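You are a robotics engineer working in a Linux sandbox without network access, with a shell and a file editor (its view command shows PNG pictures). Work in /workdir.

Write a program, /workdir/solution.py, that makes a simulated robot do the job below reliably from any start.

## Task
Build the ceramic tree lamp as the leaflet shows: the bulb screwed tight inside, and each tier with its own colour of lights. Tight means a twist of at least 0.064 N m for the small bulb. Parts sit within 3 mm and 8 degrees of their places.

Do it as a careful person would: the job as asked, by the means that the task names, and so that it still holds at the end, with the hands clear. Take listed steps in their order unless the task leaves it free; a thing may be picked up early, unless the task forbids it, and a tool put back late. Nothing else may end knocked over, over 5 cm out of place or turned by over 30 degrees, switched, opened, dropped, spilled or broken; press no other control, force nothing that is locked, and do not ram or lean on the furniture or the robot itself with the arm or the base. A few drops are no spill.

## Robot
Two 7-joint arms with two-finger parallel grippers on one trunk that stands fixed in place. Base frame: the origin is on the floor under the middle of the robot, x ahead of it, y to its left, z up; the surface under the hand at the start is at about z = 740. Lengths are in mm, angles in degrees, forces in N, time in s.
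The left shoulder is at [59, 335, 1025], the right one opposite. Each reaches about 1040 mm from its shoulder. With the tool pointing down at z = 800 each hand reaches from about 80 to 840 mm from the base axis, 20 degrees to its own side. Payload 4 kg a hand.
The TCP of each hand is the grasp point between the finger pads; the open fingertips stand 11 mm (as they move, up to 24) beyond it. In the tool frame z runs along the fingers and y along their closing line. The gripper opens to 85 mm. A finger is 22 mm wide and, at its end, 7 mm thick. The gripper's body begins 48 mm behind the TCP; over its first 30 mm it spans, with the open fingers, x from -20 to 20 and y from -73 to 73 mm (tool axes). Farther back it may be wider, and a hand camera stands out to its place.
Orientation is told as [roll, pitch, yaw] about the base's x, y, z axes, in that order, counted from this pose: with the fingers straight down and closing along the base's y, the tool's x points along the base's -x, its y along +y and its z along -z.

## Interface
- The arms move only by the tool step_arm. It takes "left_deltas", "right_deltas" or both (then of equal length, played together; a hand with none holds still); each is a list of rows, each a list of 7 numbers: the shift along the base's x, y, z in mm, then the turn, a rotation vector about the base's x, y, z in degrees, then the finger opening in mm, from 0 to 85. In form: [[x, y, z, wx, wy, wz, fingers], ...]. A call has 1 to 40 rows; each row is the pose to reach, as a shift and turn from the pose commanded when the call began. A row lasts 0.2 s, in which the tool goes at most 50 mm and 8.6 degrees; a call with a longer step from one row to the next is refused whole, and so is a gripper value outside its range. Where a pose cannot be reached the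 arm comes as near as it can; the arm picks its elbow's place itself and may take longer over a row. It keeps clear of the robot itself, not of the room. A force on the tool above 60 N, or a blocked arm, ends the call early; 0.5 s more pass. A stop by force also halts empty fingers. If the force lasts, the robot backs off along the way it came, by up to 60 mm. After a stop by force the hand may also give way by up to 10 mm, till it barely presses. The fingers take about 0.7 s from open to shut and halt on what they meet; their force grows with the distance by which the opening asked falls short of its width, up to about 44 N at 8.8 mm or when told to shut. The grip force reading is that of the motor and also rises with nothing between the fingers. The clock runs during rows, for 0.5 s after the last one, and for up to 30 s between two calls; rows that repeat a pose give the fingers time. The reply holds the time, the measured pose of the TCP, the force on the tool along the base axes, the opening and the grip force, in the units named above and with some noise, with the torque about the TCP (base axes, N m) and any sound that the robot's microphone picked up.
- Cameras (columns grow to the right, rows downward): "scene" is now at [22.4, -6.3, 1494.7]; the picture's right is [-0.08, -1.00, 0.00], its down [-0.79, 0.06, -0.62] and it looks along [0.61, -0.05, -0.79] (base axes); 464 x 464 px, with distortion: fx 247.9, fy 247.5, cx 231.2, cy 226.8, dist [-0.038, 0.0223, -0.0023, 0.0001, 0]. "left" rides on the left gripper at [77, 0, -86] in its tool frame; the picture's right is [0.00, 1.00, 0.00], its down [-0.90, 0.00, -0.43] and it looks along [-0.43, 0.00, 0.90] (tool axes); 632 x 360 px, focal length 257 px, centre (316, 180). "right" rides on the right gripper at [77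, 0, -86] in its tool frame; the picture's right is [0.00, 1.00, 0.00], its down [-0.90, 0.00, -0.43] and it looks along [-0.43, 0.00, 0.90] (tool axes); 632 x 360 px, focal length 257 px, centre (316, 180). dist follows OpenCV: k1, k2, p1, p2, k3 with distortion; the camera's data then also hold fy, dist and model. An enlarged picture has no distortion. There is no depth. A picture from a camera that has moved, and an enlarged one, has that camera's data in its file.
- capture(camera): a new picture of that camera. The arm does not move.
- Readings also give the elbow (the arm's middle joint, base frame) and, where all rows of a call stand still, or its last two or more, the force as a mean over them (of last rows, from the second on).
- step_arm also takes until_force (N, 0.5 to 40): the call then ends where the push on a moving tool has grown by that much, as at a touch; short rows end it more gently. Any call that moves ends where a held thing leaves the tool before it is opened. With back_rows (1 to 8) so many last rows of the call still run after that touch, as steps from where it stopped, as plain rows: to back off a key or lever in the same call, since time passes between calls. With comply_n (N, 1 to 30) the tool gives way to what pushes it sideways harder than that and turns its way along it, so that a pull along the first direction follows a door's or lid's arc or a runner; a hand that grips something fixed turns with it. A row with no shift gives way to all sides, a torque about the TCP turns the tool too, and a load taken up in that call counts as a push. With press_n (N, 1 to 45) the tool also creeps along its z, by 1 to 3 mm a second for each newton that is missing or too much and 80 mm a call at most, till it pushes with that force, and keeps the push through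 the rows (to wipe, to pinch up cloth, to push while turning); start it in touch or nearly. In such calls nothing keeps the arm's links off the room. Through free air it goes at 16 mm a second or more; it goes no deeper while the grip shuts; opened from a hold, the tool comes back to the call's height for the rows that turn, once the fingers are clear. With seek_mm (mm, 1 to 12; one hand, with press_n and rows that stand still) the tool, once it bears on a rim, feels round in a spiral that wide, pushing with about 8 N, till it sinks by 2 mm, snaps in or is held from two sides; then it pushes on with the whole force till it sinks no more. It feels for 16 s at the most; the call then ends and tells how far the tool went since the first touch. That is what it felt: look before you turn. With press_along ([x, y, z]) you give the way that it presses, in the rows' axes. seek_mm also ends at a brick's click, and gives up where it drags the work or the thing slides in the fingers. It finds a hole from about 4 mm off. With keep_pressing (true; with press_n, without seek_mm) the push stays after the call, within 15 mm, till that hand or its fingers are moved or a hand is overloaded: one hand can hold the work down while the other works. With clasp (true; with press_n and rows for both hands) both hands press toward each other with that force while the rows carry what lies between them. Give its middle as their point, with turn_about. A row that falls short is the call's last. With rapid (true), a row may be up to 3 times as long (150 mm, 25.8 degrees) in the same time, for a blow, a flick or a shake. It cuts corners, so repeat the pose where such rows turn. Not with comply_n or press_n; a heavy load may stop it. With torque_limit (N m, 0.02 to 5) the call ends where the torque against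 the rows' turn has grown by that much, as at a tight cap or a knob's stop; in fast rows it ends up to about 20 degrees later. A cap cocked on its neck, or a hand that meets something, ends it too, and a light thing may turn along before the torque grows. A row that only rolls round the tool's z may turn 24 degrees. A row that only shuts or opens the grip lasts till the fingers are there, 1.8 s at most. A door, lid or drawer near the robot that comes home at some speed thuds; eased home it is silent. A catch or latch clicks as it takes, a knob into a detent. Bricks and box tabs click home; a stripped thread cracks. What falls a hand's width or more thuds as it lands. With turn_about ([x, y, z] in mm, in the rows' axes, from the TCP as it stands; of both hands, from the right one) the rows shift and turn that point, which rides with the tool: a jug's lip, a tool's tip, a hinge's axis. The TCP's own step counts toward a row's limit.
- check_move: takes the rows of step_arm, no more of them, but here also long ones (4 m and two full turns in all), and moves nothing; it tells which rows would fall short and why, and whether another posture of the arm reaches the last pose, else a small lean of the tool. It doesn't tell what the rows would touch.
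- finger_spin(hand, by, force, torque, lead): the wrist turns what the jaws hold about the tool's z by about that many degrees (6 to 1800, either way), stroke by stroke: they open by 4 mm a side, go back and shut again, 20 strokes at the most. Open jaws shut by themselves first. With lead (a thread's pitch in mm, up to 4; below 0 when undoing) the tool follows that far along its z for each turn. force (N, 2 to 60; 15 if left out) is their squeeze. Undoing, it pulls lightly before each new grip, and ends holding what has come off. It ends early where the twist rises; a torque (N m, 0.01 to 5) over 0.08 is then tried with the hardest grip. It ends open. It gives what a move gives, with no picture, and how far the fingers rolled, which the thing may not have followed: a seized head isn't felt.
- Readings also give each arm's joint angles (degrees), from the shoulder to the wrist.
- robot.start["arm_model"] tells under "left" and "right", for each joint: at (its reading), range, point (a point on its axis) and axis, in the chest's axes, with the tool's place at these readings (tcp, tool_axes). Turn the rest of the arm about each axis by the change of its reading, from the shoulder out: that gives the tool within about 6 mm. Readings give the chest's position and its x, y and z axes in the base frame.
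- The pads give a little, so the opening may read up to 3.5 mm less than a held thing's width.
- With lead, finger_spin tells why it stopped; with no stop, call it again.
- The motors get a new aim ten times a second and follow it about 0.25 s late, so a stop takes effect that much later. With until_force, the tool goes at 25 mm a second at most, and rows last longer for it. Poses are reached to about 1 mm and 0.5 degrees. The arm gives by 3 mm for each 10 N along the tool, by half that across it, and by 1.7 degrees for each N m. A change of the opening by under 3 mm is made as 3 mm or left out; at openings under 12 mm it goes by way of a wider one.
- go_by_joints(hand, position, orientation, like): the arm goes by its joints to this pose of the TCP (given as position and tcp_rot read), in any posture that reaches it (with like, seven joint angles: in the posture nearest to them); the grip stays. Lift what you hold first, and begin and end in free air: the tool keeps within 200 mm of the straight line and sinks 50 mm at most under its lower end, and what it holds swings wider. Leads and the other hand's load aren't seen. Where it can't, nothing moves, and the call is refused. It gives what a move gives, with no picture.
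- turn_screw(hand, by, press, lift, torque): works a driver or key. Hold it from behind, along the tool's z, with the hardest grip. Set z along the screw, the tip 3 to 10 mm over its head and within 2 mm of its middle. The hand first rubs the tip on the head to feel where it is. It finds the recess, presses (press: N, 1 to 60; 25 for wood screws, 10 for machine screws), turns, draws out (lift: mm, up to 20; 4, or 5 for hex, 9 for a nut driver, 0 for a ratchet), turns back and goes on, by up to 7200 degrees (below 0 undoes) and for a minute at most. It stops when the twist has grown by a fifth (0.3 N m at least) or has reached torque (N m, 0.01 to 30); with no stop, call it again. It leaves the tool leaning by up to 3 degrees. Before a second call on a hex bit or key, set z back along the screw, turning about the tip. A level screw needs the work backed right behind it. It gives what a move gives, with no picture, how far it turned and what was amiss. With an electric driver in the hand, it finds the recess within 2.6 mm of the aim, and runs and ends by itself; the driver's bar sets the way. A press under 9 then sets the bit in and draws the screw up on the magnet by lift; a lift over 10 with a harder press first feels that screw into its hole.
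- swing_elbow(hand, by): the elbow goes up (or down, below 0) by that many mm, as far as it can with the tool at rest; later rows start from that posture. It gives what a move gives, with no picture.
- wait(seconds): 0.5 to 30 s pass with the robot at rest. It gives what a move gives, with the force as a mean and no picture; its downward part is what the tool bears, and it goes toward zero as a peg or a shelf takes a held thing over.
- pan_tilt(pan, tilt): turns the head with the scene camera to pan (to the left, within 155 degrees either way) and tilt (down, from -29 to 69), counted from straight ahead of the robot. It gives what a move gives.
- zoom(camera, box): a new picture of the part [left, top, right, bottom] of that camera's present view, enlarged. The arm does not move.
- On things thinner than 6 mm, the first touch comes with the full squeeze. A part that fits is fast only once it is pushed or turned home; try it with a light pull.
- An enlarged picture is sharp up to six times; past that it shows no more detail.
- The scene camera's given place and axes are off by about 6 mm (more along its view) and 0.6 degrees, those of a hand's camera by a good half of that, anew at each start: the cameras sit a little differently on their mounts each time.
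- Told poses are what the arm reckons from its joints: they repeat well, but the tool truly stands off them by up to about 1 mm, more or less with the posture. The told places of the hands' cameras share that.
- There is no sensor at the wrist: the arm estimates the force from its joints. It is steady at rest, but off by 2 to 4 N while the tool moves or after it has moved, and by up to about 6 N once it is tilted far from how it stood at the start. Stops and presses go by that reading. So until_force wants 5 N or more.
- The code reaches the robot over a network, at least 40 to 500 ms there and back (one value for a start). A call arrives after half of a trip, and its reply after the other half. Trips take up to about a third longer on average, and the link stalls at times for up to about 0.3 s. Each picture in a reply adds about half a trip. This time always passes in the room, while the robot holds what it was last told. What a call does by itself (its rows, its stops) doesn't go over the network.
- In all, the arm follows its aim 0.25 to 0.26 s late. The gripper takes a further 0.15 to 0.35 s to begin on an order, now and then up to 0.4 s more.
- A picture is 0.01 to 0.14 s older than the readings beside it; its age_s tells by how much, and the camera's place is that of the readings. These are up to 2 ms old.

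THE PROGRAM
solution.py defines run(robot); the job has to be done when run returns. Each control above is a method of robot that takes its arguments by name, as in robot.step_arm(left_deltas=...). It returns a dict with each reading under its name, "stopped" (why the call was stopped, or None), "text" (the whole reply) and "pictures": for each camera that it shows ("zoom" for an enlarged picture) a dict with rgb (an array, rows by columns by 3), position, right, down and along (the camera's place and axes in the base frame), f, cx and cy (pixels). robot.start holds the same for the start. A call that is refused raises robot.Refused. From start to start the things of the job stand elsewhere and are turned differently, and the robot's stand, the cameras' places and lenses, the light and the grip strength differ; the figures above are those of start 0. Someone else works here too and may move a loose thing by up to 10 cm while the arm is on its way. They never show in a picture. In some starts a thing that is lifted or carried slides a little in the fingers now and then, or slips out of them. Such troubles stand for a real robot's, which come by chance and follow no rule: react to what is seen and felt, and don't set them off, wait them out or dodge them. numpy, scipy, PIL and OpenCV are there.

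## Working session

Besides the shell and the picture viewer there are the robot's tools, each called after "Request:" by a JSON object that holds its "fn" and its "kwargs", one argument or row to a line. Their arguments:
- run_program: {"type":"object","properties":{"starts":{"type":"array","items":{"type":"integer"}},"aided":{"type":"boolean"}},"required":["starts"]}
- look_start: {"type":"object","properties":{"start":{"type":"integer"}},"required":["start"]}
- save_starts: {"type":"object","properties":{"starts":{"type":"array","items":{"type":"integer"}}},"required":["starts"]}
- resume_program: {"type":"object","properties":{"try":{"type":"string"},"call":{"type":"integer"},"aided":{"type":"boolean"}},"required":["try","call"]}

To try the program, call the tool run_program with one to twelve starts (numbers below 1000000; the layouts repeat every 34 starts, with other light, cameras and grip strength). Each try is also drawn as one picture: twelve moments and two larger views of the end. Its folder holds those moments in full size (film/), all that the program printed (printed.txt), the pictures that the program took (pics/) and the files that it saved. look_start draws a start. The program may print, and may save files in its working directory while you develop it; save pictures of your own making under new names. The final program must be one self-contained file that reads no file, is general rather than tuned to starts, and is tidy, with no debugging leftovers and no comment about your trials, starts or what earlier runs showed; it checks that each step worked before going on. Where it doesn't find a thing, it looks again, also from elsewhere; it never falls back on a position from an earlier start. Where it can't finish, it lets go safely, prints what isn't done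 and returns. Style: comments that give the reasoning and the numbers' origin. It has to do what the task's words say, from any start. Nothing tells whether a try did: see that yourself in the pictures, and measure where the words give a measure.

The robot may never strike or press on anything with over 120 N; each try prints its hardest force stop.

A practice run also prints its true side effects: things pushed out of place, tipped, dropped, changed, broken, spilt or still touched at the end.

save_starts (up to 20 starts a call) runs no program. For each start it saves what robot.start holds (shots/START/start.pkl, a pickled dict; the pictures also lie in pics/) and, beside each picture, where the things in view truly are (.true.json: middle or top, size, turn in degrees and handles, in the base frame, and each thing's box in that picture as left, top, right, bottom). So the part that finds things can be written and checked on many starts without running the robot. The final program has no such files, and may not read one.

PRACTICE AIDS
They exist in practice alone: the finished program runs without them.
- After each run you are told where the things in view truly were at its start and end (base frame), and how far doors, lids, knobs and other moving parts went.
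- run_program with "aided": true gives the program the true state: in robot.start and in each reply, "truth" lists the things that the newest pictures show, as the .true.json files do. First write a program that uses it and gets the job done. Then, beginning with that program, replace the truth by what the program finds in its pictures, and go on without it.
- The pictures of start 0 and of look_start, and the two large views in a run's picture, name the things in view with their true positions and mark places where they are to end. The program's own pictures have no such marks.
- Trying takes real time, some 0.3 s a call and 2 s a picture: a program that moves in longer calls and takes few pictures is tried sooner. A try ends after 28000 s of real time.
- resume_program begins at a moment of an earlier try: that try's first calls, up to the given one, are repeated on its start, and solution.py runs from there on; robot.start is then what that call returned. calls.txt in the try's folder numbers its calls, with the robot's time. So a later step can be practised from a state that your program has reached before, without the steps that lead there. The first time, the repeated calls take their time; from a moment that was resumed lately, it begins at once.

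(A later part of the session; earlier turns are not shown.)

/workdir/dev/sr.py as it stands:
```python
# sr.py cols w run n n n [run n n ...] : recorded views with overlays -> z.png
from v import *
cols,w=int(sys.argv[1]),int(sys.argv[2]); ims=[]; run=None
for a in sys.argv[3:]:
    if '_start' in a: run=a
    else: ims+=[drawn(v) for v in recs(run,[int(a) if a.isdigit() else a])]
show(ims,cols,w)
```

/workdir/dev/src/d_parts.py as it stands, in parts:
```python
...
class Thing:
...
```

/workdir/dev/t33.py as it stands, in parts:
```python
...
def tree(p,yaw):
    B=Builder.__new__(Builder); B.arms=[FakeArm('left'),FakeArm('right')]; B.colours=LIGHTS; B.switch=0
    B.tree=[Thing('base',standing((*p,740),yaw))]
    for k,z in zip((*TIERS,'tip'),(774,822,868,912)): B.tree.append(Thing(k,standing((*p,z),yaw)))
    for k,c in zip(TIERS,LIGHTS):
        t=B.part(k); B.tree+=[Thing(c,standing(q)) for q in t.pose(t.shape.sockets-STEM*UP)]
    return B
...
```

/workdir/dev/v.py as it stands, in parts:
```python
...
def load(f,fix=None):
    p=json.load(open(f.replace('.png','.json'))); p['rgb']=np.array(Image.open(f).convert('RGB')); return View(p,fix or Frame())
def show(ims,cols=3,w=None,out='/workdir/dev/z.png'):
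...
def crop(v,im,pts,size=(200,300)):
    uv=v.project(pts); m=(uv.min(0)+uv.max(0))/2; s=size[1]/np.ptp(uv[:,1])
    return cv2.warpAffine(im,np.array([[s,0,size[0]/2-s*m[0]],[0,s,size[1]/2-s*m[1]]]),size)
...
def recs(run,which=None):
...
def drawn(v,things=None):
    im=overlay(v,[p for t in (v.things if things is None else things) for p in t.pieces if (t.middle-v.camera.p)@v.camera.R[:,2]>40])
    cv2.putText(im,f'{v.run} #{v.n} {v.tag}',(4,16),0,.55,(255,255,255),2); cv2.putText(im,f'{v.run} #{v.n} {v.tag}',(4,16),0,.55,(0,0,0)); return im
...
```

View /workdir/dev/z.png

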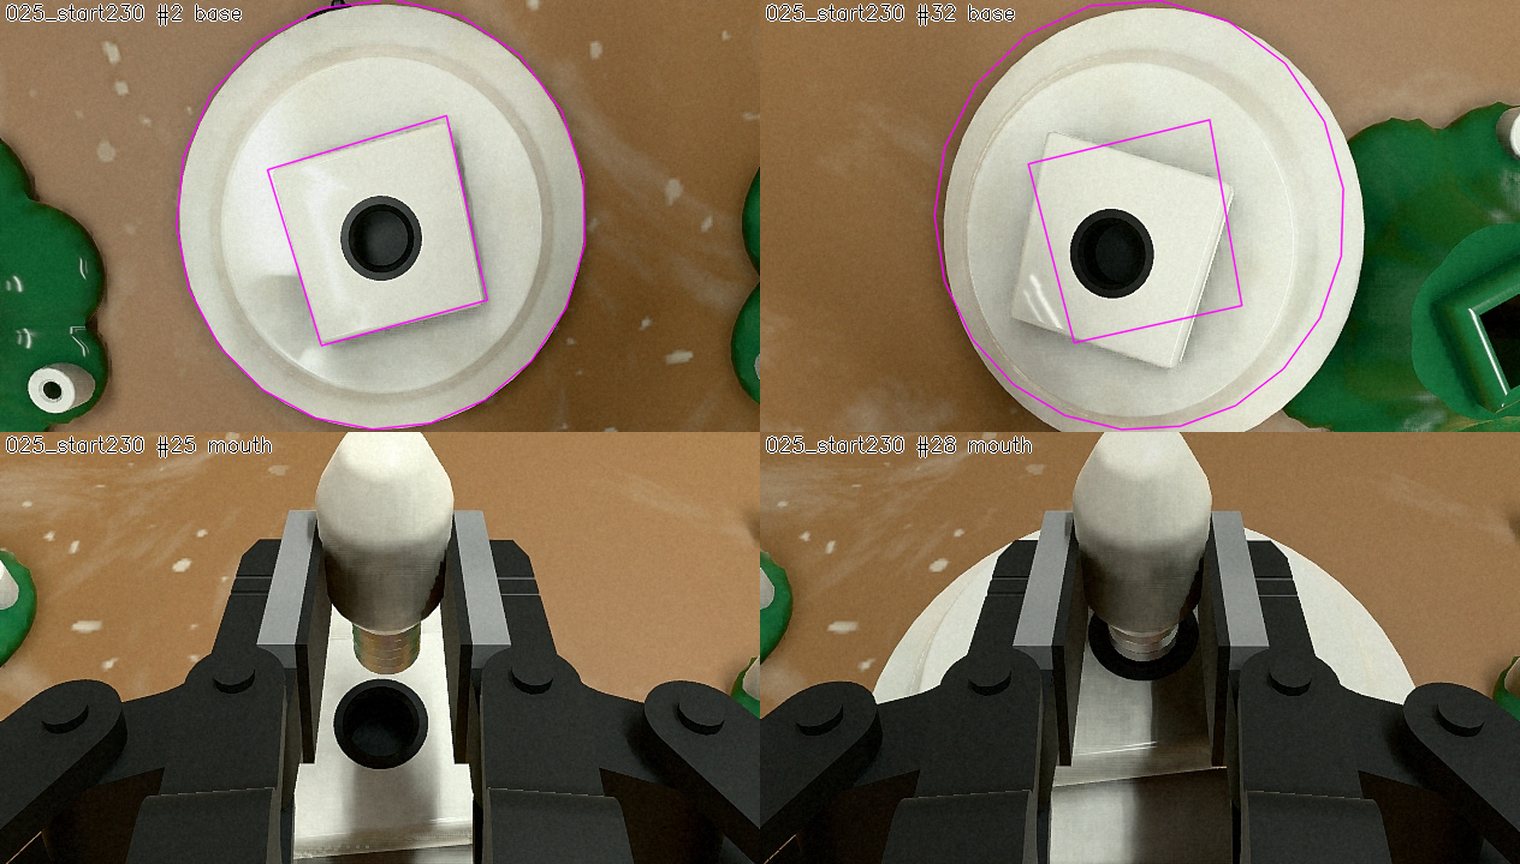

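```bash
cd /workdir/dev; cat > t40.py <<'E'
from v import *
ims=[]
for v in recs('025_start230',[11,16,17,21,25,28,30,31]):
    im=drawn(v,v.B.tree+([Thing('bulb',v.hand*v.load.pose)] if v.load else []))
    if v.tag=='over': im=crop(v,im,np.vstack([v.B.tree[0].skin+d for d in ([100,100,0],[-100,-100,0])]),(760,432))
    ims.append(im)
show(ims,2,700)
E
python3 t40.py
```

```text
(no output)
```

View /workdir/dev/z.png

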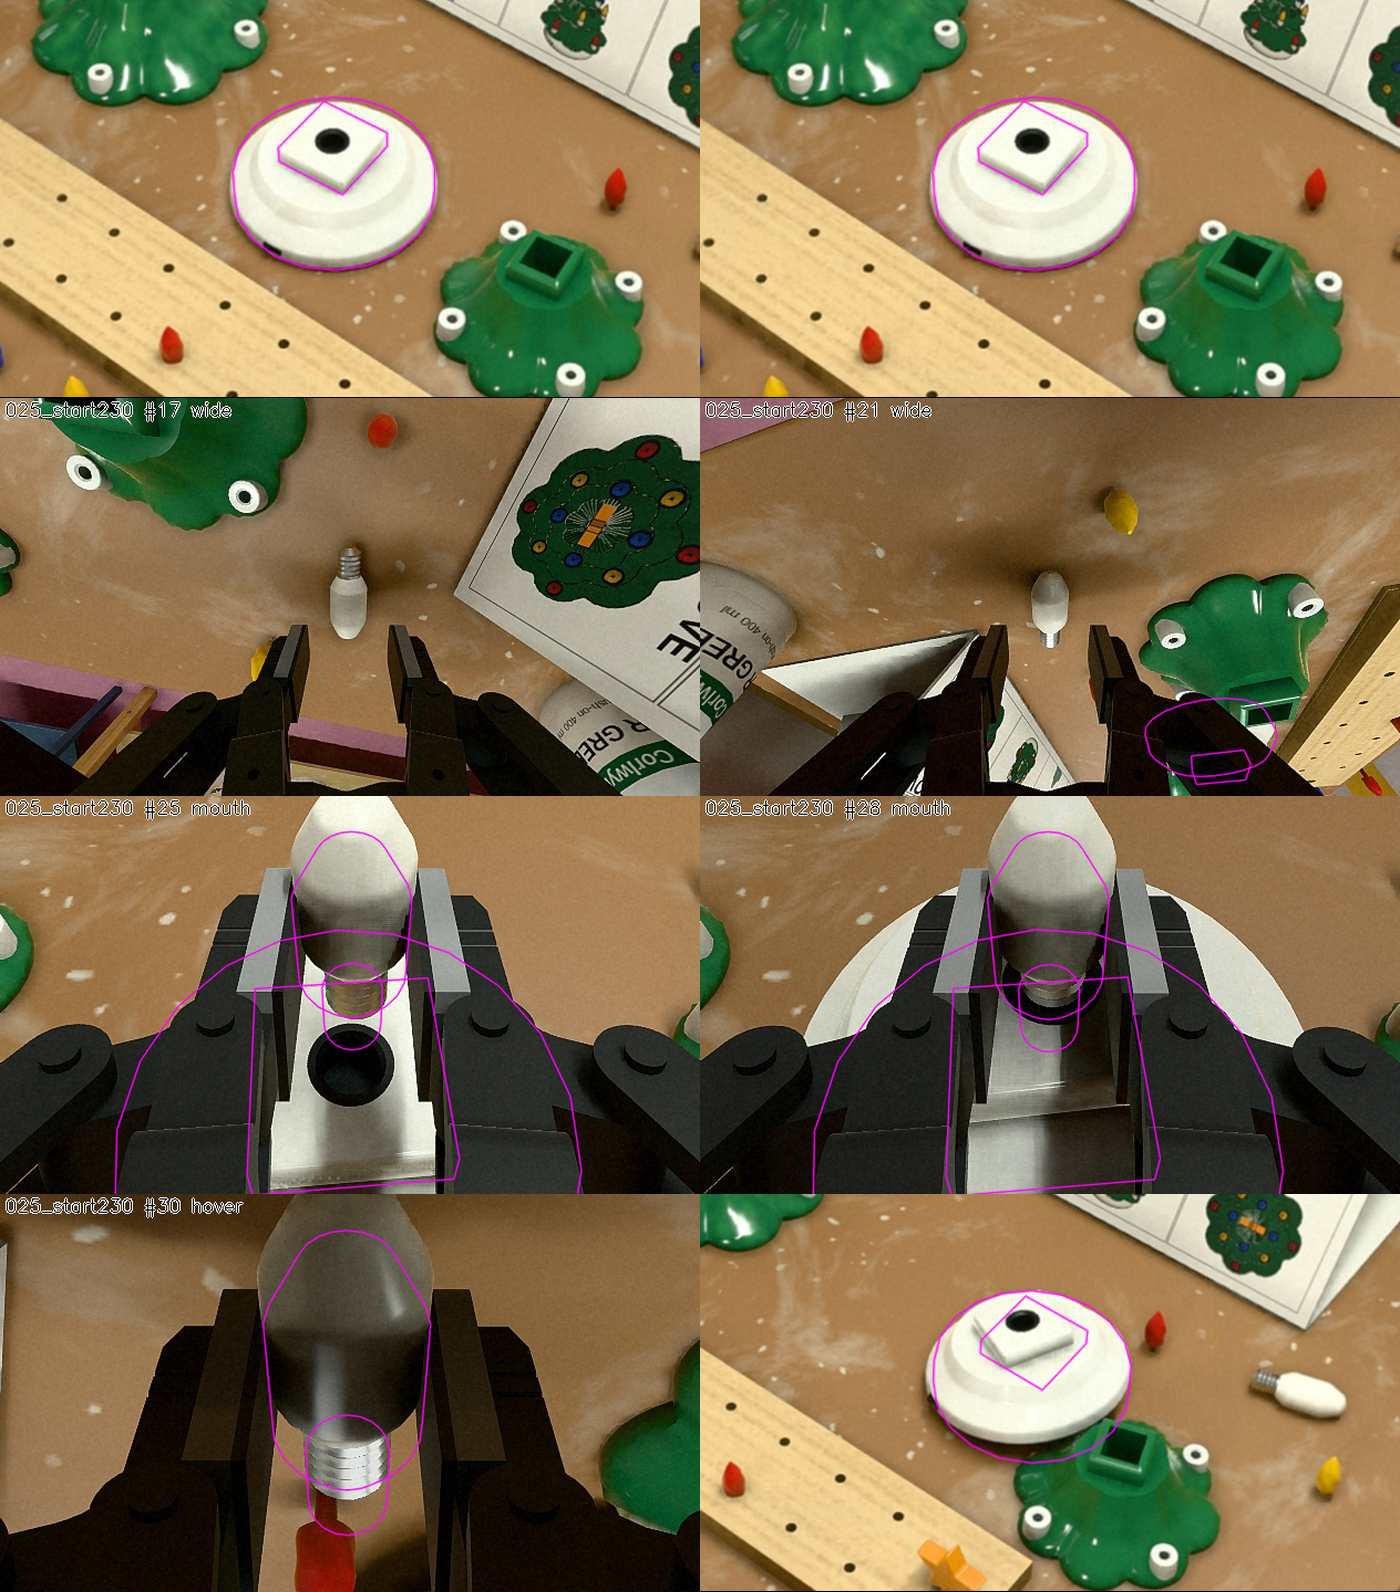

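```bash
cd /workdir; grep -v -e "wide$" -e " close (" -e " gripped " -e " deep " runs/025_start219/log.txt | cut -c1-170 | sed -n '14,75p'; echo ......;  tail -42 runs/025_start219/log.txt | cut -c1-200
```

```text
  186   #7 mouth [-0.4 0.9 0.0]
  194   feel [0.0 0.0 0.0] stopped in row 19 (left hand): 0.68 [1.1 -0.1 -0.4] 22.00
  197 == step large after call 95
  249   spin [707.6 -76.2 829.1] 21.50 360.00 None
  281   spin [707.0 -76.1 826.6] 21.70 360.00 None
  307   spin [706.4 -76.2 825.1] 18.80 171.00 the twist at the wrist rose to the torque asked for
  319   spin [706.4 -76.3 825.2] 16.20 1.00 the twist at the wrist rose to the torque asked for
  326   #8 base [707.5 -76.0 740.0] -142.41
  326 == step large after call 110
  326 take large tier left 5.46 [-49.2 32.0] [849.0 51.6 812.1] 40 16.00
  352 left_position: [848.2, 54.4, 814.2] | left_tcp_rot: [0.0, 31.9, 130.7] | left_ft_force: [0.3, 0.1, 0.0] | left_wrist_torque: [-0.25, -0.02, -0.13] | left_grip_width
Trying again: the fingers met something on their way to the large tier.
  354 TROUBLE ([832.6 72.8 852.7] 56.40)
  360   #11 over 17
  360 == step large after call 133
  360 take large tier left 5.87 [130.8 -32.0] [849.0 51.6 812.1] 40 16.00
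  383 left_position: [847.9, 56.0, 816.6] | left_tcp_rot: [-0.2, -31.8, -48.8] | left_ft_force: [-0.7, 0.0, -0.5] | left_wrist_torque: [-0.27, -0.15, -0.14] | left_grip_w
Trying again: the fingers met something on their way to the large tier.
  385 TROUBLE ([832.5 73.1 854.8] 56.40)
  392   #14 over 17
  392 == step large after call 153
  392 take large tier right 6.18 [40.8 32.0] [848.0 38.2 812.1] 40 16.00
  423 put large tier [707.5 -76.0 774.0] [-52.5 32.4]
  432   #18 hover 4 [-0.4 0.1 0.8] [0.0 0.3 -0.1] 40.00
  441   feel [0.0 0.0 0.0] stopped in row 18 (right hand) 1.23 [0.7 -0.1 1.3] 40.00
  448   #19 seated 4 [-0.1 0.1 0.9] 0.17 [0.0 -0.1 0.0] 0.03
  448 == step red after call 176
  448 take red light right 0.83 [44.8 0.0] [361.2 -91.1 780.2] 12.40 16.00
  467 put red light [652.1 -118.9 783.0] [45.1 0.2]
  472   #23 hover 0.79 [0.0 0.0 0.5] [0.0 0.0 0.0] 12.70
  472   #24 mouth [-0.6 -0.9 0.0]
  487   #26 placed 0.96 0.67 [-0.7 0.6 0.0] [0.4 1.3 0.0]
  487 == step red after call 199
  487 take red light right 0.92 [44.8 0.0] [628.4 -142.4 780.2] 12.40 16.00
  503 put red light [664.8 -20.7 783.0] [-29.9 0.2]
  508   #30 hover 0.75 [-0.2 0.7 1.7] [0.0 0.5 -0.0] 12.50
  508   #31 mouth [-1.0 0.4 0.0]
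  524   #33 placed 0.94 0.63 [-0.1 0.7 0.0] [0.2 0.9 0.0]
  524 == step red after call 222
  524 take red light right 2.00 [-0.2 4.0] [582.2 151.8 780.1] 12.40 16.00
  542 put red light [750.3 -131.6 783.0] [-30.0 4.2]
  548   #37 hover 0.80 [-0.0 0.4 -0.1] [0.0 0.0 0.0] 12.70
  548   #38 mouth [-1.0 1.0 0.0]
  565   #40 placed 0.91 0.69 [-0.5 0.2 0.0] [-0.6 -0.1 0.0]
  565 == step red after call 245
  565 take red light left 6.63 [119.8 -24.0] [813.0 166.8 776.5] 12.40 16.00
  604 put red light [763.0 -33.4 783.0] [104.8 -24.4]
Trying again: the left arm stopped: out of reach.
  607 TROUBLE ([783.8 62.8 842.8] 12.70)
  608 == step red after call 260
  608 put red light [763.0 -33.4 783.0] [104.8 -24.4]
Trying again: the left arm stopped: out of reach.
  610 TROUBLE ([783.8 60.1 843.1] 12.70)
  611 put red light [619.4 115.7 748.2] [44.6 -24.4]
  619   #44 hover 0.83 [-0.3 0.2 0.5] [-0.0 1.0 0.0] 12.70
  619   #45 mouth [0.2 1.8 0.0]
  625   feel [0.0 0.0 0.0] stopped in row 9 (left hand):  9.91 [2.7 -1.0 -0.2] 12.70
  630   feel [1.7 0.0 0.0] stopped in row 8 (left hand):  9.91 [1.7 -0.6 0.4] 12.70
  635   feel [-1.7 0.0 0.0] stopped in row 8 (left hand):  10.01 [1.0 -0.9 1.0] 12.70
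  639   feel [0.9 1.5 0.0] stopped in row 8 (left hand):  9.81 [0.3 -1.4 -0.1] 12.70
  646   feel [-0.9 -1.5 0.0] stopped in row 18 (left hand): 0.91 [0.7 -2.0 0.1] 12.70
  656   #46 over 13
......
 1232   #117 wide
 1232   #118 close (0.81 False) [-0.1 -0.1 0.0] 0.00
 1242   #119 gripped 0.43 [-0.8 -0.2 0.0] [0.0 0.0 0.0] 12.50
 1244 put blue light [728.3 -104.2 878.3] [90.1 48.0]
 1255   #120 hover 0.63 [-0.8 -0.3 -1.7] [-0.0 2.5 0.0] 12.50
 1255   #121 mouth None
 1259   #122 mouth2 [-0.4 1.4 0.0]
 1264   #123 hover 0.61 [-0.2 -0.2 0.5] [-0.0 0.5 -0.0] 12.50
 1273   #124 deep None [-0.1 -0.2 0.9] [2.5 0.6 1.3]
 1279   #125 placed 0.91 0.64 [-0.1 0.3 0.0] [-0.1 0.5 0.0]
 1279 == step blue after call 586
 1279 stopover; direct None
 1279 take blue light left 8.78 [95.1 -24.0] [747.8 240.7 767.3] 12.40 16.00
 1302   #126 wide
 1302   #127 close (0.91 False) [-0.1 0.1 0.0] -0.18
 1312   #128 gripped 0.46 [1.1 0.5 0.0] [0.0 0.0 0.0] 12.50
 1314 put blue light [522.2 -216.0 747.8] [104.9 -23.8]
Trying again: the left arm stopped: out of reach.
 1319 TROUBLE ([576.5 -75.3 832.9] 12.50)
 1320 == step blue after call 601
Trying again: the blue light does not reach its place in this grip.
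 1320 TROUBLE ([576.5 -75.3 833.0] 12.50)
 1322 put blue light [522.2 -216.0 748.0] [104.9 -24.1]
Trying again: the left arm stopped: out of reach.
 1323 TROUBLE ([575.8 -76.2 834.1] 12.50)
 1325 == step blue after call 604
Trying again: the blue light does not reach its place in this grip.
 1325 TROUBLE ([575.9 -76.2 834.2] 12.50)
 1326 put blue light [522.2 -216.0 748.0] [104.9 -24.1]
Trying again: the left arm stopped: out of reach.
 1327 TROUBLE ([575.9 -76.2 834.2] 12.50)
 1329 == step blue after call 607
Trying again: the blue light does not reach its place in this grip.
 1329 TROUBLE ([575.9 -76.2 834.2] 12.50)
 1330 put blue light [522.2 -216.0 748.0] [104.9 -24.1]
Trying again: the left arm stopped: out of reach.
 1332 TROUBLE ([575.9 -76.2 834.2] 12.50)
 1333 == step blue after call 610
 1333 put blue light [522.2 -216.0 748.0] [104.9 -24.1]
Given up: the blue light does not reach its place in this grip.  Not on the lamp: blue light, tip, star.
 1334 END real 768.97 cpu 193.06
 1341   #129 end
```

```bash
cd /workdir/dev; head -12 ../runs/025_start246/log.txt | cut -c1-200; python3 sr.py 1 1100 025_start246 1
```

```text
   21 == step base after call 6
   22   #0 over 19
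calibration right [-0.3  1.4 -4.9 -0.1  0.2 -0.2 -0.2  0.3  1.2  0.2] [482.2 -50.9 759.2] 75 0.10472194335296958
   72   #1 over 19
   72 ready (red yellow blue) (bulb) 19
   72 == step base after call 40
   82   #2 base [580.6 -145.8 740.0] -132.30
   90 switch 137.70
   90 == step bulb after call 47
Trying again: no hand can bring the bulb to its place.
   90 TROUBLE None
   90   #3 over 18
```

View /workdir/dev/z.png

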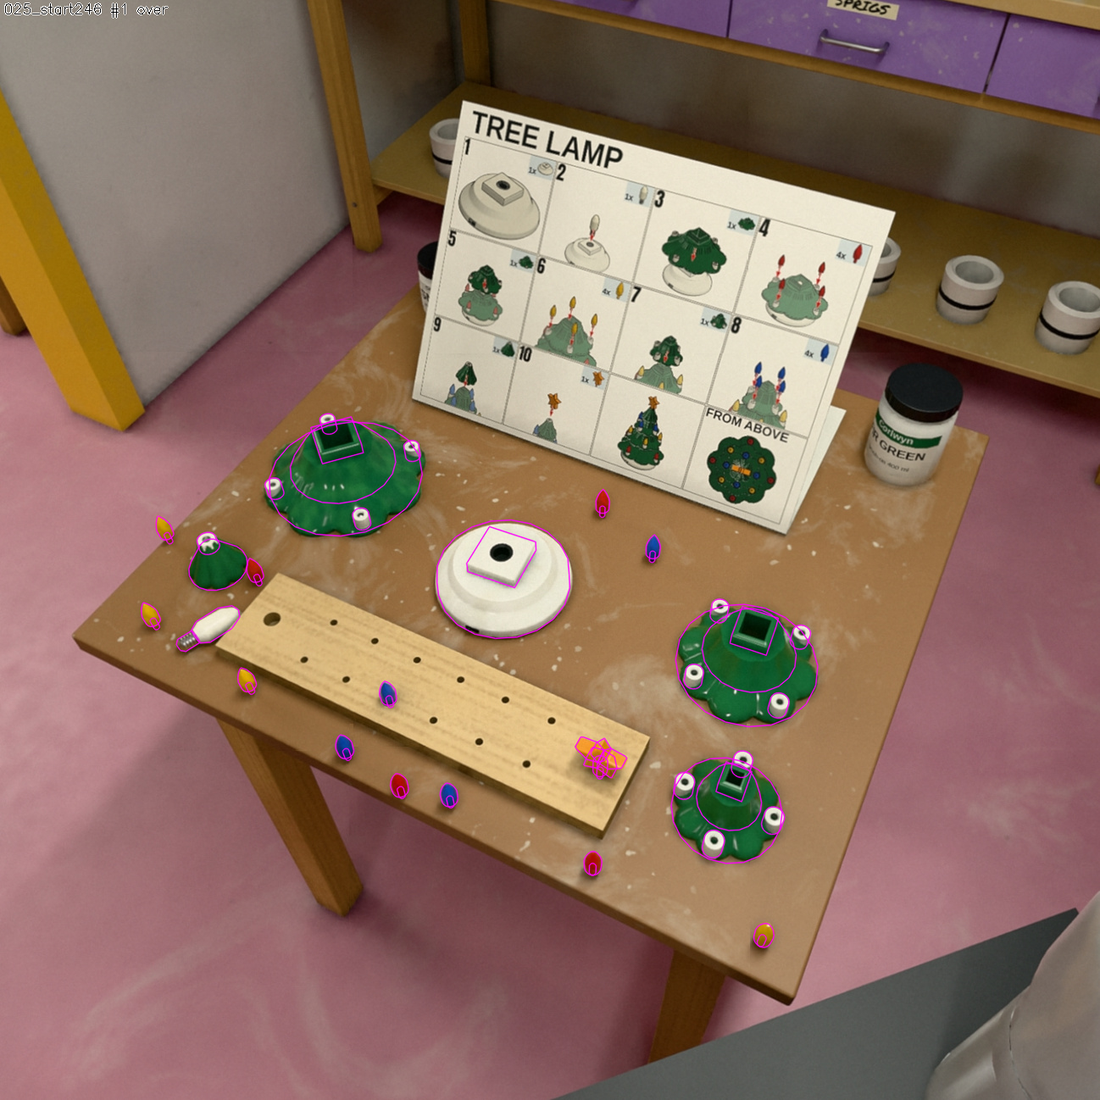

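```bash
cd /workdir; python3 - <<'E'
import pickle,numpy as np
np.set_printoptions(precision=3,suppress=True,linewidth=200)
for s in (0,15):
    d=pickle.load(open(f'shots/{s}/start.pkl','rb'))
    for side in ('left','right'):
        m=d['arm_model'][side]; print(side,{k:type(v) for k,v in m.items()} if s==0 else '')
        for k,v in m.items(): print(k,np.array(v).round(2).tolist())
E
ls runs/025_start219; head -5 runs/025_start219/calls.txt; sed -n '255,264p' runs/025_start219/calls.txt | cut -c1-300
```

```text
left {'at': <class 'list'>, 'range': <class 'list'>, 'point': <class 'list'>, 'axis': <class 'list'>, 'slides': <class 'list'>, 'tcp': <class 'list'>, 'tool_axes': <class 'list'>}
at [-10.5, 27.94, -42.3, 81.74, 18.85, 77.52, 147.52]
range [[-175.0, 175.0], [-126.0, 126.0], [-175.0, 175.0], [2.0, 145.0], [-175.0, 175.0], [-117.0, 117.0], [-175.0, 175.0]]
point [[60.0, 330.0, -128.4], [59.0, 335.3, 0.0], [154.8, 359.5, 185.9], [248.8, 372.1, 373.7], [417.6, 257.4, 330.7], [504.7, 201.7, 307.8], [504.6, 201.6, 140.4]]
axis [[0.0, 0.0, -1.0], [-0.18, 0.98, 0.0], [0.46, 0.09, 0.88], [0.45, 0.84, -0.32], [0.82, -0.52, -0.22], [0.54, 0.84, 0.0], [0.0, 0.0, -1.0]]
calls.txt
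cp
film
film.png
log.txt
pics
printed.txt
rec
recs.pkl
solution.py
1 4.4 s step_arm
2 6.6 s step_arm
3 9.7 s step_arm
4 14.2 s step_arm
5 16.4 s step_arm
255 600.0 s step_arm
256 601.4 s wait
257 601.9 s zoom
258 603.8 s step_arm
259 607.0 s step_arm
260 608.4 s wait
261 609.5 s step_arm
262 610.9 s wait
263 614.4 s step_arm
264 617.4 s swing_elbowTraceback (most recent call last):
  File "<stdin>", line 7, in <module>
numpy._core._exceptions._UFuncOutputCastingError: Cannot cast ufunc 'multiply' output from dtype('float64') to dtype('bool') with casting rule 'same_kind'
```

```bash
cd /workdir; for s in 215 238 243; do grep -B3 -A4 "something has been moved" runs/025_start$s/log.txt | cut -c1-150; done; cat dev/t38.py; cd dev; python3 t38.py 025 2>&1 | tail -30
```

```text
  534 == step medium after call 266
  534 take medium tier left 0.07 [-5.8 0.0] [496.6 101.1 811.8] 31 16.00
  537   #56 wide
Trying again: something has been moved near the medium tier.
  537 TROUBLE ([497.2 100.5 856.4] 46.80)
  543   #57 over 12
  543 == step medium after call 281
  543 take medium tier left 0.77 [-9.0 0.0] [548.2 40.3 811.8] 31 16.00
  430 take red light left 8.34 [-135.0 -32.0] [799.1 160.6 775.3] 12.40 16.00
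calibration left [ 1.6  2.4 -0.   0.2 -0.4  0.3 -1.2  1.1 -0.1 -0.4] [588.2 -16.3 757.9] 73 0.09878475012492913
  495   #41 wide
Trying again: something has been moved near the red light.
  495 TROUBLE ([781.1 143.3 813.5] 28.70)
  506   #42 over 13
  506 == step red after call 236
  506 take red light left 6.87 [120.0 -32.0] [801.3 176.5 775.3] 12.40 16.00
  662 == step blue after call 399
  662 take blue light right 1.87 [105.0 0.0] [527.6 -45.2 778.2] 12.40 16.00
  674   #92 wide
Trying again: something has been moved near the blue light.
  674 TROUBLE ([527.2 -45.5 823.3] 28.30)
  682   #93 over 5
  682 == step blue after call 414
  682 take blue light right 2.77 [-74.9 0.0] [529.0 -46.0 780.2] 12.40 16.00
from v import *
import os
NAME={'lamp base':'base','large tree tier':'large','medium tree tier':'medium','small tree tier':'small','tree tip':'tip','star':'star','small bulb':'bulb','red twist light':'red','yellow twist light':'yellow','blue twist light':'blue'}
for d in sorted(glob.glob('/workdir/runs/*/recs.pkl')):
    run=d.split('/')[-2]
    if run<sys.argv[1]: continue
    R=pickle.load(open(d,'rb'))['recs']; first=R[0]; things=[unpack(t) for t in first['loose']+first['tree']]
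    T=[t for f in glob.glob(f'/workdir/runs/{run}/pics/000_*.true.json')+glob.glob(f"/workdir/shots/{int(run.split('start')[1])%34}/pics/*.true.json") for t in json.load(open(f))['things'] if t['name'] in NAME]
    out=set()
    for t in T:
        e=min([norm(x.middle[:2]-t['centre'][:2]) for x in things if x.kind==NAME[t['name']]],default=999)
        if e>5: out.add((t['name'],tuple(t['centre']),round(e)))
    print(run,len(things),len({tuple(t['centre']) for t in T}),out)
025_start215 19 16 {('lamp base', (468.0, 267.0, 763.0), 7), ('red twist light', (466.0, 553.0, 758.0), 7), ('red twist light', (597.0, 262.0, 758.0), 7), ('yellow twist light', (398.0, 373.0, 758.0), 6), ('blue twist light', (290.0, -85.0, 758.0), 5), ('tree tip', (374.0, 565.0, 761.0), 8), ('blue twist light', (584.0, 213.0, 758.0), 6), ('yellow twist light', (255.0, 200.0, 758.0), 6), ('blue twist light', (261.0, 480.0, 758.0), 7), ('star', (327.0, 93.0, 774.0), 7), ('red twist light', (258.0, 43.0, 758.0), 6), ('yellow twist light', (247.0, 88.0, 758.0), 6), ('medium tree tier', (497.0, 101.0, 769.0), 6), ('small tree tier', (351.0, -4.0, 768.0), 6), ('large tree tier', (523.0, 443.0, 770.0), 7)}
025_start219 19 16 set()
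025_start230 19 16 {('yellow twist light', (890.0, 183.0, 758.0), 5)}
025_start238 17 16 {('large tree tier', (857.0, 6.0, 770.0), 18), ('red twist light', (637.0, -239.0, 758.0), 8), ('red twist light', (756.0, 132.0, 758.0), 17), ('yellow twist light', (704.0, -246.0, 758.0), 189), ('blue twist light', (588.0, 15.0, 765.0), 10), ('lamp base', (698.0, -122.0, 763.0), 11), ('medium tree tier', (573.0, -322.0, 769.0), 5), ('yellow twist light', (783.0, -202.0, 758.0), 269), ('red twist light', (805.0, 167.0, 758.0), 21), ('blue twist light', (611.0, -174.0, 758.0), 7)}
025_start243 19 16 {('red twist light', (616.0, 59.0, 758.0), 5), ('blue twist light', (701.0, 93.0, 758.0), 6), ('small tree tier', (379.0, -328.0, 768.0), 8), ('blue twist light', (597.0, 25.0, 758.0), 6), ('red twist light', (399.0, -167.0, 758.0), 8), ('large tree tier', (783.0, -140.0, 770.0), 8), ('lamp base', (619.0, -244.0, 763.0), 9), ('yellow twist light', (568.0, 1.0, 758.0), 6), ('medium tree tier', (494.0, -436.0, 769.0), 11), ('red twist light', (694.0, -357.0, 758.0), 11), ('yellow twist light', (466.0, -106.0, 758.0), 7), ('blue twist light', (528.0, -46.0, 758.0), 7), ('tree tip', (765.0, 43.0, 761.0), 5), ('star', (438.0, -236.0, 774.0), 8), ('blue twist light', (515.0, -76.0, 758.0), 8), ('red twist light', (344.0, -263.0, 758.0), 8)}
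025_start246 19 16 {('yellow twist light', (630.0, 161.0, 758.0), 10), ('blue twist light', (482.0, -21.0, 765.0), 8), ('blue twist light', (563.0, -285.0, 758.0), 6), ('red twist light', (651.0, 69.0, 758.0), 9), ('lamp base', (581.0, -146.0, 763.0), 7), ('red twist light', (404.0, -13.0, 758.0), 9), ('red twist light', (630.0, -259.0, 758.0), 6), ('large tree tier', (758.0, -31.0, 770.0), 8), ('yellow twist light', (729.0, 143.0, 758.0), 10), ('star', (368.0, -165.0, 774.0), 8), ('yellow twist light', (536.0, 89.0, 758.0), 9), ('tree tip', (682.0, 103.0, 761.0), 9), ('small tree tier', (314.0, -251.0, 768.0), 8), ('blue twist light', (450.0, 22.0, 758.0), 9), ('blue twist light', (384.0, -47.0, 758.0), 8), ('medium tree tier', (431.0, -321.0, 769.0), 6)}
```

```bash
cd /workdir/dev; python3 sr.py 2 760 025_start215 56 025_start238 41 025_start243 92 94; grep -A22 "something has been moved" ../runs/025_start243/log.txt | cut -c1-140 | head -30
```

```text
Trying again: something has been moved near the blue light.
  674 TROUBLE ([527.2 -45.5 823.3] 28.30)
  682   #93 over 5
  682 == step blue after call 414
  682 take blue light right 2.77 [-74.9 0.0] [529.0 -46.0 780.2] 12.40 16.00
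  698   #94 wide
  698   #95 close (0.81 False) [-0.0 -0.1 0.0] 0.00
  704   #96 gripped 0.66 [0.5 -0.7 0.0] [0.0 0.0 0.0] 12.00
  706 put blue light [598.5 -215.3 878.3] [-59.9 -0.2]
  710   #97 hover 0.79 [-0.0 0.1 -0.1] [0.0 0.0 0.0] 12.00
  710   #98 mouth [0.7 -0.2 0.0]
  718   #99 deep None [-0.5 -0.7 1.2] [0.7 -0.1 1.0]
  722   #100 placed 0.93 0.65 [-0.1 -1.2 0.0] [0.4 -1.8 0.0]
  722 == step blue after call 438
  722 take blue light right 2.12 [-44.9 0.0] [514.0 -75.4 781.7] 12.40 16.00
  728   #101 wide
  728   #102 close (0.82 False) [0.1 -0.4 0.0] 0.00
  735   #103 gripped 0.69 [0.7 -0.9 0.0] [0.0 0.0 0.0] 12.40
  737 put blue light [639.0 -274.9 878.3] [-60.2 -0.2]
  742   #104 hover 0.77 [0.0 0.5 0.2] [0.0 0.0 0.0] 12.40
  742   #105 mouth [1.2 -0.7 0.0]
  749   #106 deep None [-0.1 -0.4 0.6] [0.8 0.8 0.9]
  753   #107 placed 0.95 0.68 [-0.4 -0.4 0.0] [-0.4 -0.2 0.0]
```

View /workdir/dev/z.png

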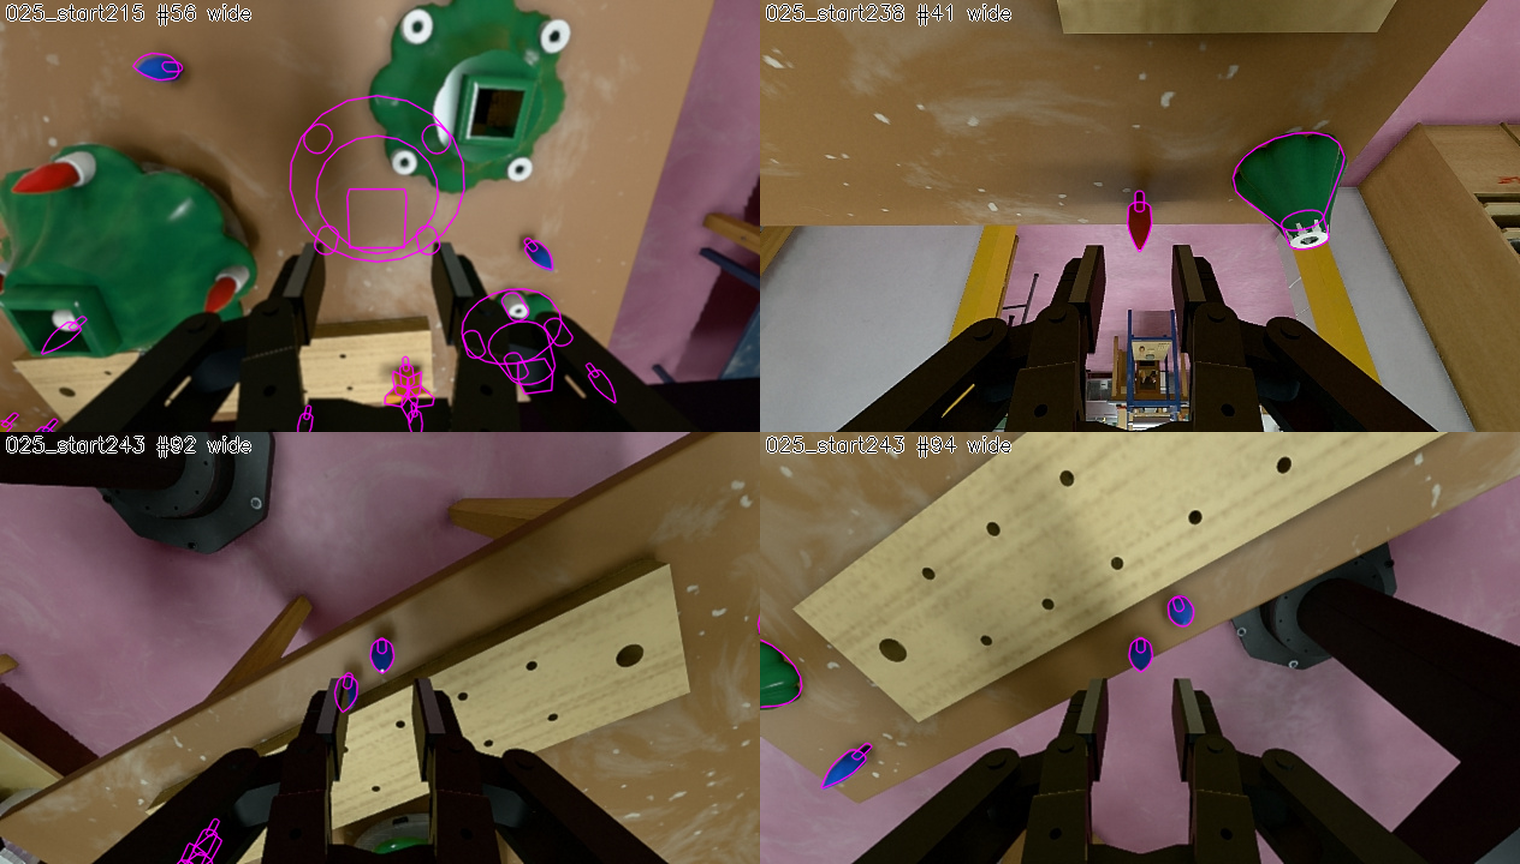

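```bash
cd /workdir; python3 - <<'E'
import pickle,numpy as np,glob
np.set_printoptions(precision=0,suppress=True,linewidth=200)
L=[];R=[];P=[]
for f in glob.glob('shots/*/start.pkl'):
    d=pickle.load(open(f,'rb')); L.append(d['left_joint angles']); R.append(d['right_joint angles']); P.append(np.r_[d['left_position'],d['right_position'],d['left_tcp_rot'],d['right_tcp_rot']])
for X in (L,R,P):
    X=np.array(X,float); print(X.min(0),X.max(0))
d=pickle.load(open('shots/0/start.pkl','rb')); print(d['arm_model']['right']); print([k for k in d])
E
cat dev/t39.py dev/t33.py dev/t25.py
```

```text
[ -36.    6.  -88.   47.  -25.   71. -164.] [ 53.  44.  67. 102.  44.  96. 151.]
[ -53.   14.  -90.   53.  -33.   73. -149.] [ 52.  44.  74.  94.  43.  91. 152.]
[ 361.   12.  989.  372. -521.  987.   -0.   -0.   -0.   -0.   -0.   -0.] [ 542.  564. 1098.  563.   72. 1097.    0.    0.    0.    0.    0.    0.]
{'at': [-39.63, 37.93, -82.82, 89.66, 37.59, 85.79, 135.53], 'range': [[-175.0, 175.0], [-126.0, 126.0], [-175.0, 175.0], [2.0, 145.0], [-175.0, 175.0], [-117.0, 117.0], [-175.0, 175.0]], 'point': [[60.0, -330.0, -128.4], [56.6, -334.1, 0.0], [152.1, -421.5, 165.9], [248.4, -500.2, 335.8], [393.3, -350.7, 324.6], [468.6, -276.6, 317.0], [468.4, -276.1, 149.5]], 'axis': [[0.0, 0.0, 1.0], [0.6378, 0.7702, 0.0], [-0.4734, 0.3921, -0.7888], [-0.5231, 0.5954, 0.6099], [-0.7115, -0.699, 0.0721], [-0.7007, 0.7135, 0.0018], [0.0004, -0.0021, 1.0]], 'slides': [False, False, False, False, False, False, False], 'tcp': [468.3, -275.8, 7.5], 'tool_axes': [[-1.0, -0.0001, 0.0004], [-0.0001, 1.0, 0.0021], [-0.0004, 0.0021, -1.0]]}
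['stopped', 'text', 'time', 'left_position', 'left_tcp_rot', 'left_ft_force', 'left_wrist_torque', 'left_grip_width', 'left_grasp_force', 'left_joint angles', 'left_elbow', 'right_position', 'right_tcp_rot', 'right_ft_force', 'right_wrist_torque', 'right_grip_width', 'right_grasp_force', 'right_joint angles', 'right_elbow', 'chest position', 'chest axes', 'head pan, tilt', 'pictures', 'arm_model']
from v import *
import time
def bench(run,nth=0):
    v=mosaic(run,nth); B=Builder.__new__(Builder); B.arms=[FakeArm('left'),FakeArm('right')]; B.failures=[]; B.busy=None; B.tree=[]; B.loose=[]
    B.centre=v.at_height(v.size/2,790); B.take_in(v); return B,v
if __name__=='__main__':
  for run in sys.argv[1:]:
    t=time.time(); B,v=bench(run); print(run,len(B.loose),[k for k in STOCK if B.missing(k)],[str(t) for t in B.loose if t.pose.tilt>20],round(time.time()-t,1))
    for arm in B.arms:
        t=time.time(); P=B.calibration_poses(arm); print('  ',arm.side,round(time.time()-t,1),[(round(wrap(turn_and_lean(p)[0]-arm.outward(B.tray.pose.p))),round(turn_and_lean(p)[1]),round(norm(arm.camera(p).p-B.tray.pose.p))) for p in P])
from v import *
def tree(p,yaw):
    B=Builder.__new__(Builder); B.arms=[FakeArm('left'),FakeArm('right')]; B.colours=LIGHTS; B.switch=0
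    B.tree=[Thing('base',standing((*p,740),yaw))]
    for k,z in zip((*TIERS,'tip'),(774,822,868,912)): B.tree.append(Thing(k,standing((*p,z),yaw)))
    for k,c in zip(TIERS,LIGHTS):
        t=B.part(k); B.tree+=[Thing(c,standing(q)) for q in t.pose(t.shape.sockets-STEM*UP)]
    return B
def best(B,kind,seat,pts):
    th=Thing(kind,seat.poses[0]); out=(math.inf,)
    for lean in LEANS:
      seen=set()
      for arm in B.arms:
        for g,w,c in list(grasps(th,lean))[:len(th.shape.depths)*(1 if kind in LIGHTS else 8)]:
            if c+abs(lean)/8>=out[0]: continue
            hand=th.pose.inverse()*g
            for go in seat.poses:
                k=c+abs(lean)/16+placing_cost(arm,kind,go*hand,w,go,seat.rise,pts)
                if k<out[0]: out=(k,arm.side[0],lean)
    return out
if __name__=='__main__':
  for p in ((707,-76),(715,-133),(721,-227),(669,-80),(654,-223),(554,-166),(468,267)):
    for kind in ('star','tip','blue','yellow'):
        row=[]
        for yaw in range(0,180 if kind=='star' else 90,15):
            B=tree(p,yaw); full=list(B.tree); worst=(0,)
            order=['base','large','red','medium','yellow','small','blue','tip','star']
            for drop in [t for t in full if t.kind==kind] or [None]:
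                B.tree=[t for t in full if t is not drop and order.index(t.kind)<=order.index(kind)]
                worst=max(worst,best(B,kind,B.seat_for(kind),np.vstack([t.skin for t in B.tree])))
            row.append(f'{worst[0]:.1f}'+''.join(map(str,worst[1:])))
        print(p,kind,' '.join(row),flush=True)
from v import *
import time,cProfile,pstats
v=next(recs('022_start3',[103])); B=v.B; v.arm.load=None
seat=B.seat_for('blue'); t=[t for t in B.loose if t.kind=='blue'][0]
print(len(B.obstacles()))
pr=cProfile.Profile(); pr.enable()
t0=time.time(); p=plan_move(B.arms,B.fee,t,seat,B.obstacles(t)); print(p.cost,time.time()-t0)
t0=time.time(); p=B.plan_stopover(t,seat,9); print(p and p[0].cost,time.time()-t0)
pr.disable(); pstats.Stats(pr).sort_stats('cumtime').print_stats(14)
```

```bash
cd /workdir; cp solution.py dev/last_dev_solution.py; cat > solution.py <<'E'
def run(robot):
    r=robot.wait(seconds=0.5)
    for s in ('left','right'): print(s,r[s+'_joint angles'],r[s+'_position'],r[s+'_elbow'])
E
sed -n 1,14p runs/025_start219/log.txt | cut -c1-120; cat dev/res.sh dev/build.sh
```

```text
   21 == step base after call 6
   22   #0 over 19
calibration left [ 4.9  0.6  2.3  0.1 -0.3  0.1 -3.9 -1.3 -0.4 -0.2] [588.1  55.8 757.6] 70 0.10623185338862795
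   75   #1 over 19
   75 ready (red yellow blue) (bulb) 19
   75 == step base after call 39
calibration right [ 1.9  2.9 -0.2  0.1 -0.   0.  -3.   0.8  1.2 -0. ] [588.8  55.  759.2] 76 0.12541010180406154
  133   #2 base [707.5 -76.5 740.0] -139.96
  151 switch -49.96
  151 == step bulb after call 74
  151 take bulb left 10.35 [46.0 -16.0] [659.1 19.2 766.7] 21.60 8.00
  167   #3 wide
  167   #4 close (0.85 True) [-1.5 0.8 0.0] -2.60
  177   #5 gripped 0.65 [0.2 0.5 0.0] [0.0 0.0 0.0] 22.00
#!/bin/bash
# res.sh RUN CALL [extra.py] : dev build that resumes from a checkpoint
cd /workdir; echo "RESUME='$(base64 -w0 runs/$1/cp/$2.pkl)'; RESUME_CALL=$2" > dev/_res.py; dev/build.sh dev/_res.py $3
#!/bin/bash
# build.sh            -> dev build (with #D lines and dbg.py) ; build.sh final -> clean build ; other args are appended
cd /workdir
if [ "$1" = final ]; then cat dev/src/*.py | grep -v '  #D$' > solution.py; else cat dev/src/*.py dev/dbg.py "$@" > solution.py; fi
python3 -m py_compile solution.py
```

Request:
{"fn": "resume_program", "kwargs": {
  "try": "025_start219",
  "call": 110
}}

```text
start 219: the program ran to its end; ended at 329 s after 1 calls; force stops 0; side effects: none; picture: runs/026_start219/film.png
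truly, at the start (base frame, mm): lamp base middle [707.0, -76.0, 763.0], turned 40.0 degrees; large tree tier middle [856.0, 44.0, 770.0], turned -139.0 degrees; red twist light middle [817.0, 160.0, 758.0], turned 141.0 degrees; red twist light middle [361.0, -92.0, 758.0], turned -54.0 degrees; red twist light middle [583.0, 151.0, 758.0], turned -93.0 degrees; red twist light middle [629.0, -143.0, 758.0], turned -24.0 degrees; medium tree tier middle [562.0, -241.0, 769.0], turned -39.0 degrees; yellow twist light middle [740.0, 288.0, 758.0], turned -169.0 degrees; yellow twist light middle [433.0, 9.0, 758.0], turned 124.0 degrees; yellow twist light middle [594.0, -43.0, 758.0], turned 50.0 degrees; yellow twist light middle [528.0, 80.0, 758.0], turned 65.0 degrees; small tree tier middle [425.0, -158.0, 768.0], turned -116.0 degrees; blue twist light middle [698.0, 245.0, 758.0], turned -177.0 degrees; blue twist light middle [739.0, 81.0, 758.0], turned 122.0 degrees; blue twist light middle [484.0, 71.0, 758.0], turned 18.0 degrees; blue twist light middle [532.0, -140.0, 758.0], turned -41.0 degrees
truly, at the end (base frame, mm): lamp base middle [707.0, -75.0, 763.0], turned 38.0 degrees; large tree tier middle [856.0, 44.0, 770.0], turned -139.0 degrees; red twist light middle [817.0, 160.0, 758.0], turned 141.0 degrees; red twist light middle [361.0, -92.0, 758.0], turned -54.0 degrees; red twist light middle [583.0, 151.0, 758.0], turned -93.0 degrees; red twist light middle [629.0, -143.0, 758.0], turned -24.0 degrees; medium tree tier middle [562.0, -241.0, 769.0], turned -39.0 degrees; yellow twist light middle [740.0, 288.0, 758.0], turned -169.0 degrees; yellow twist light middle [433.0, 9.0, 758.0], turned 124.0 degrees; yellow twist light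 middle [594.0, -43.0, 758.0], turned 50.0 degrees; yellow twist light middle [528.0, 80.0, 758.0], turned 65.0 degrees; small tree tier middle [425.0, -158.0, 768.0], turned -116.0 degrees; blue twist light middle [698.0, 245.0, 758.0], turned -177.0 degrees; blue twist light middle [484.0, 71.0, 758.0], turned 18.0 degrees; blue twist light middle [532.0, -140.0, 758.0], turned -41.0 degrees; tree tip middle [779.0, 203.0, 761.0], turned -133.0 degrees
left [71.7, -41.3, 63.0, 102.5, 36.1, 97.5, -50.7] [287.2, 529.7, 1080.0] [-17.9, 592.1, 1345.0]
right [20.8, 47.7, -2.7, 69.1, 3.4, 55.3, -8.0] [648.2, -93.4, 860.4] [352.9, -225.0, 1308.0]
```

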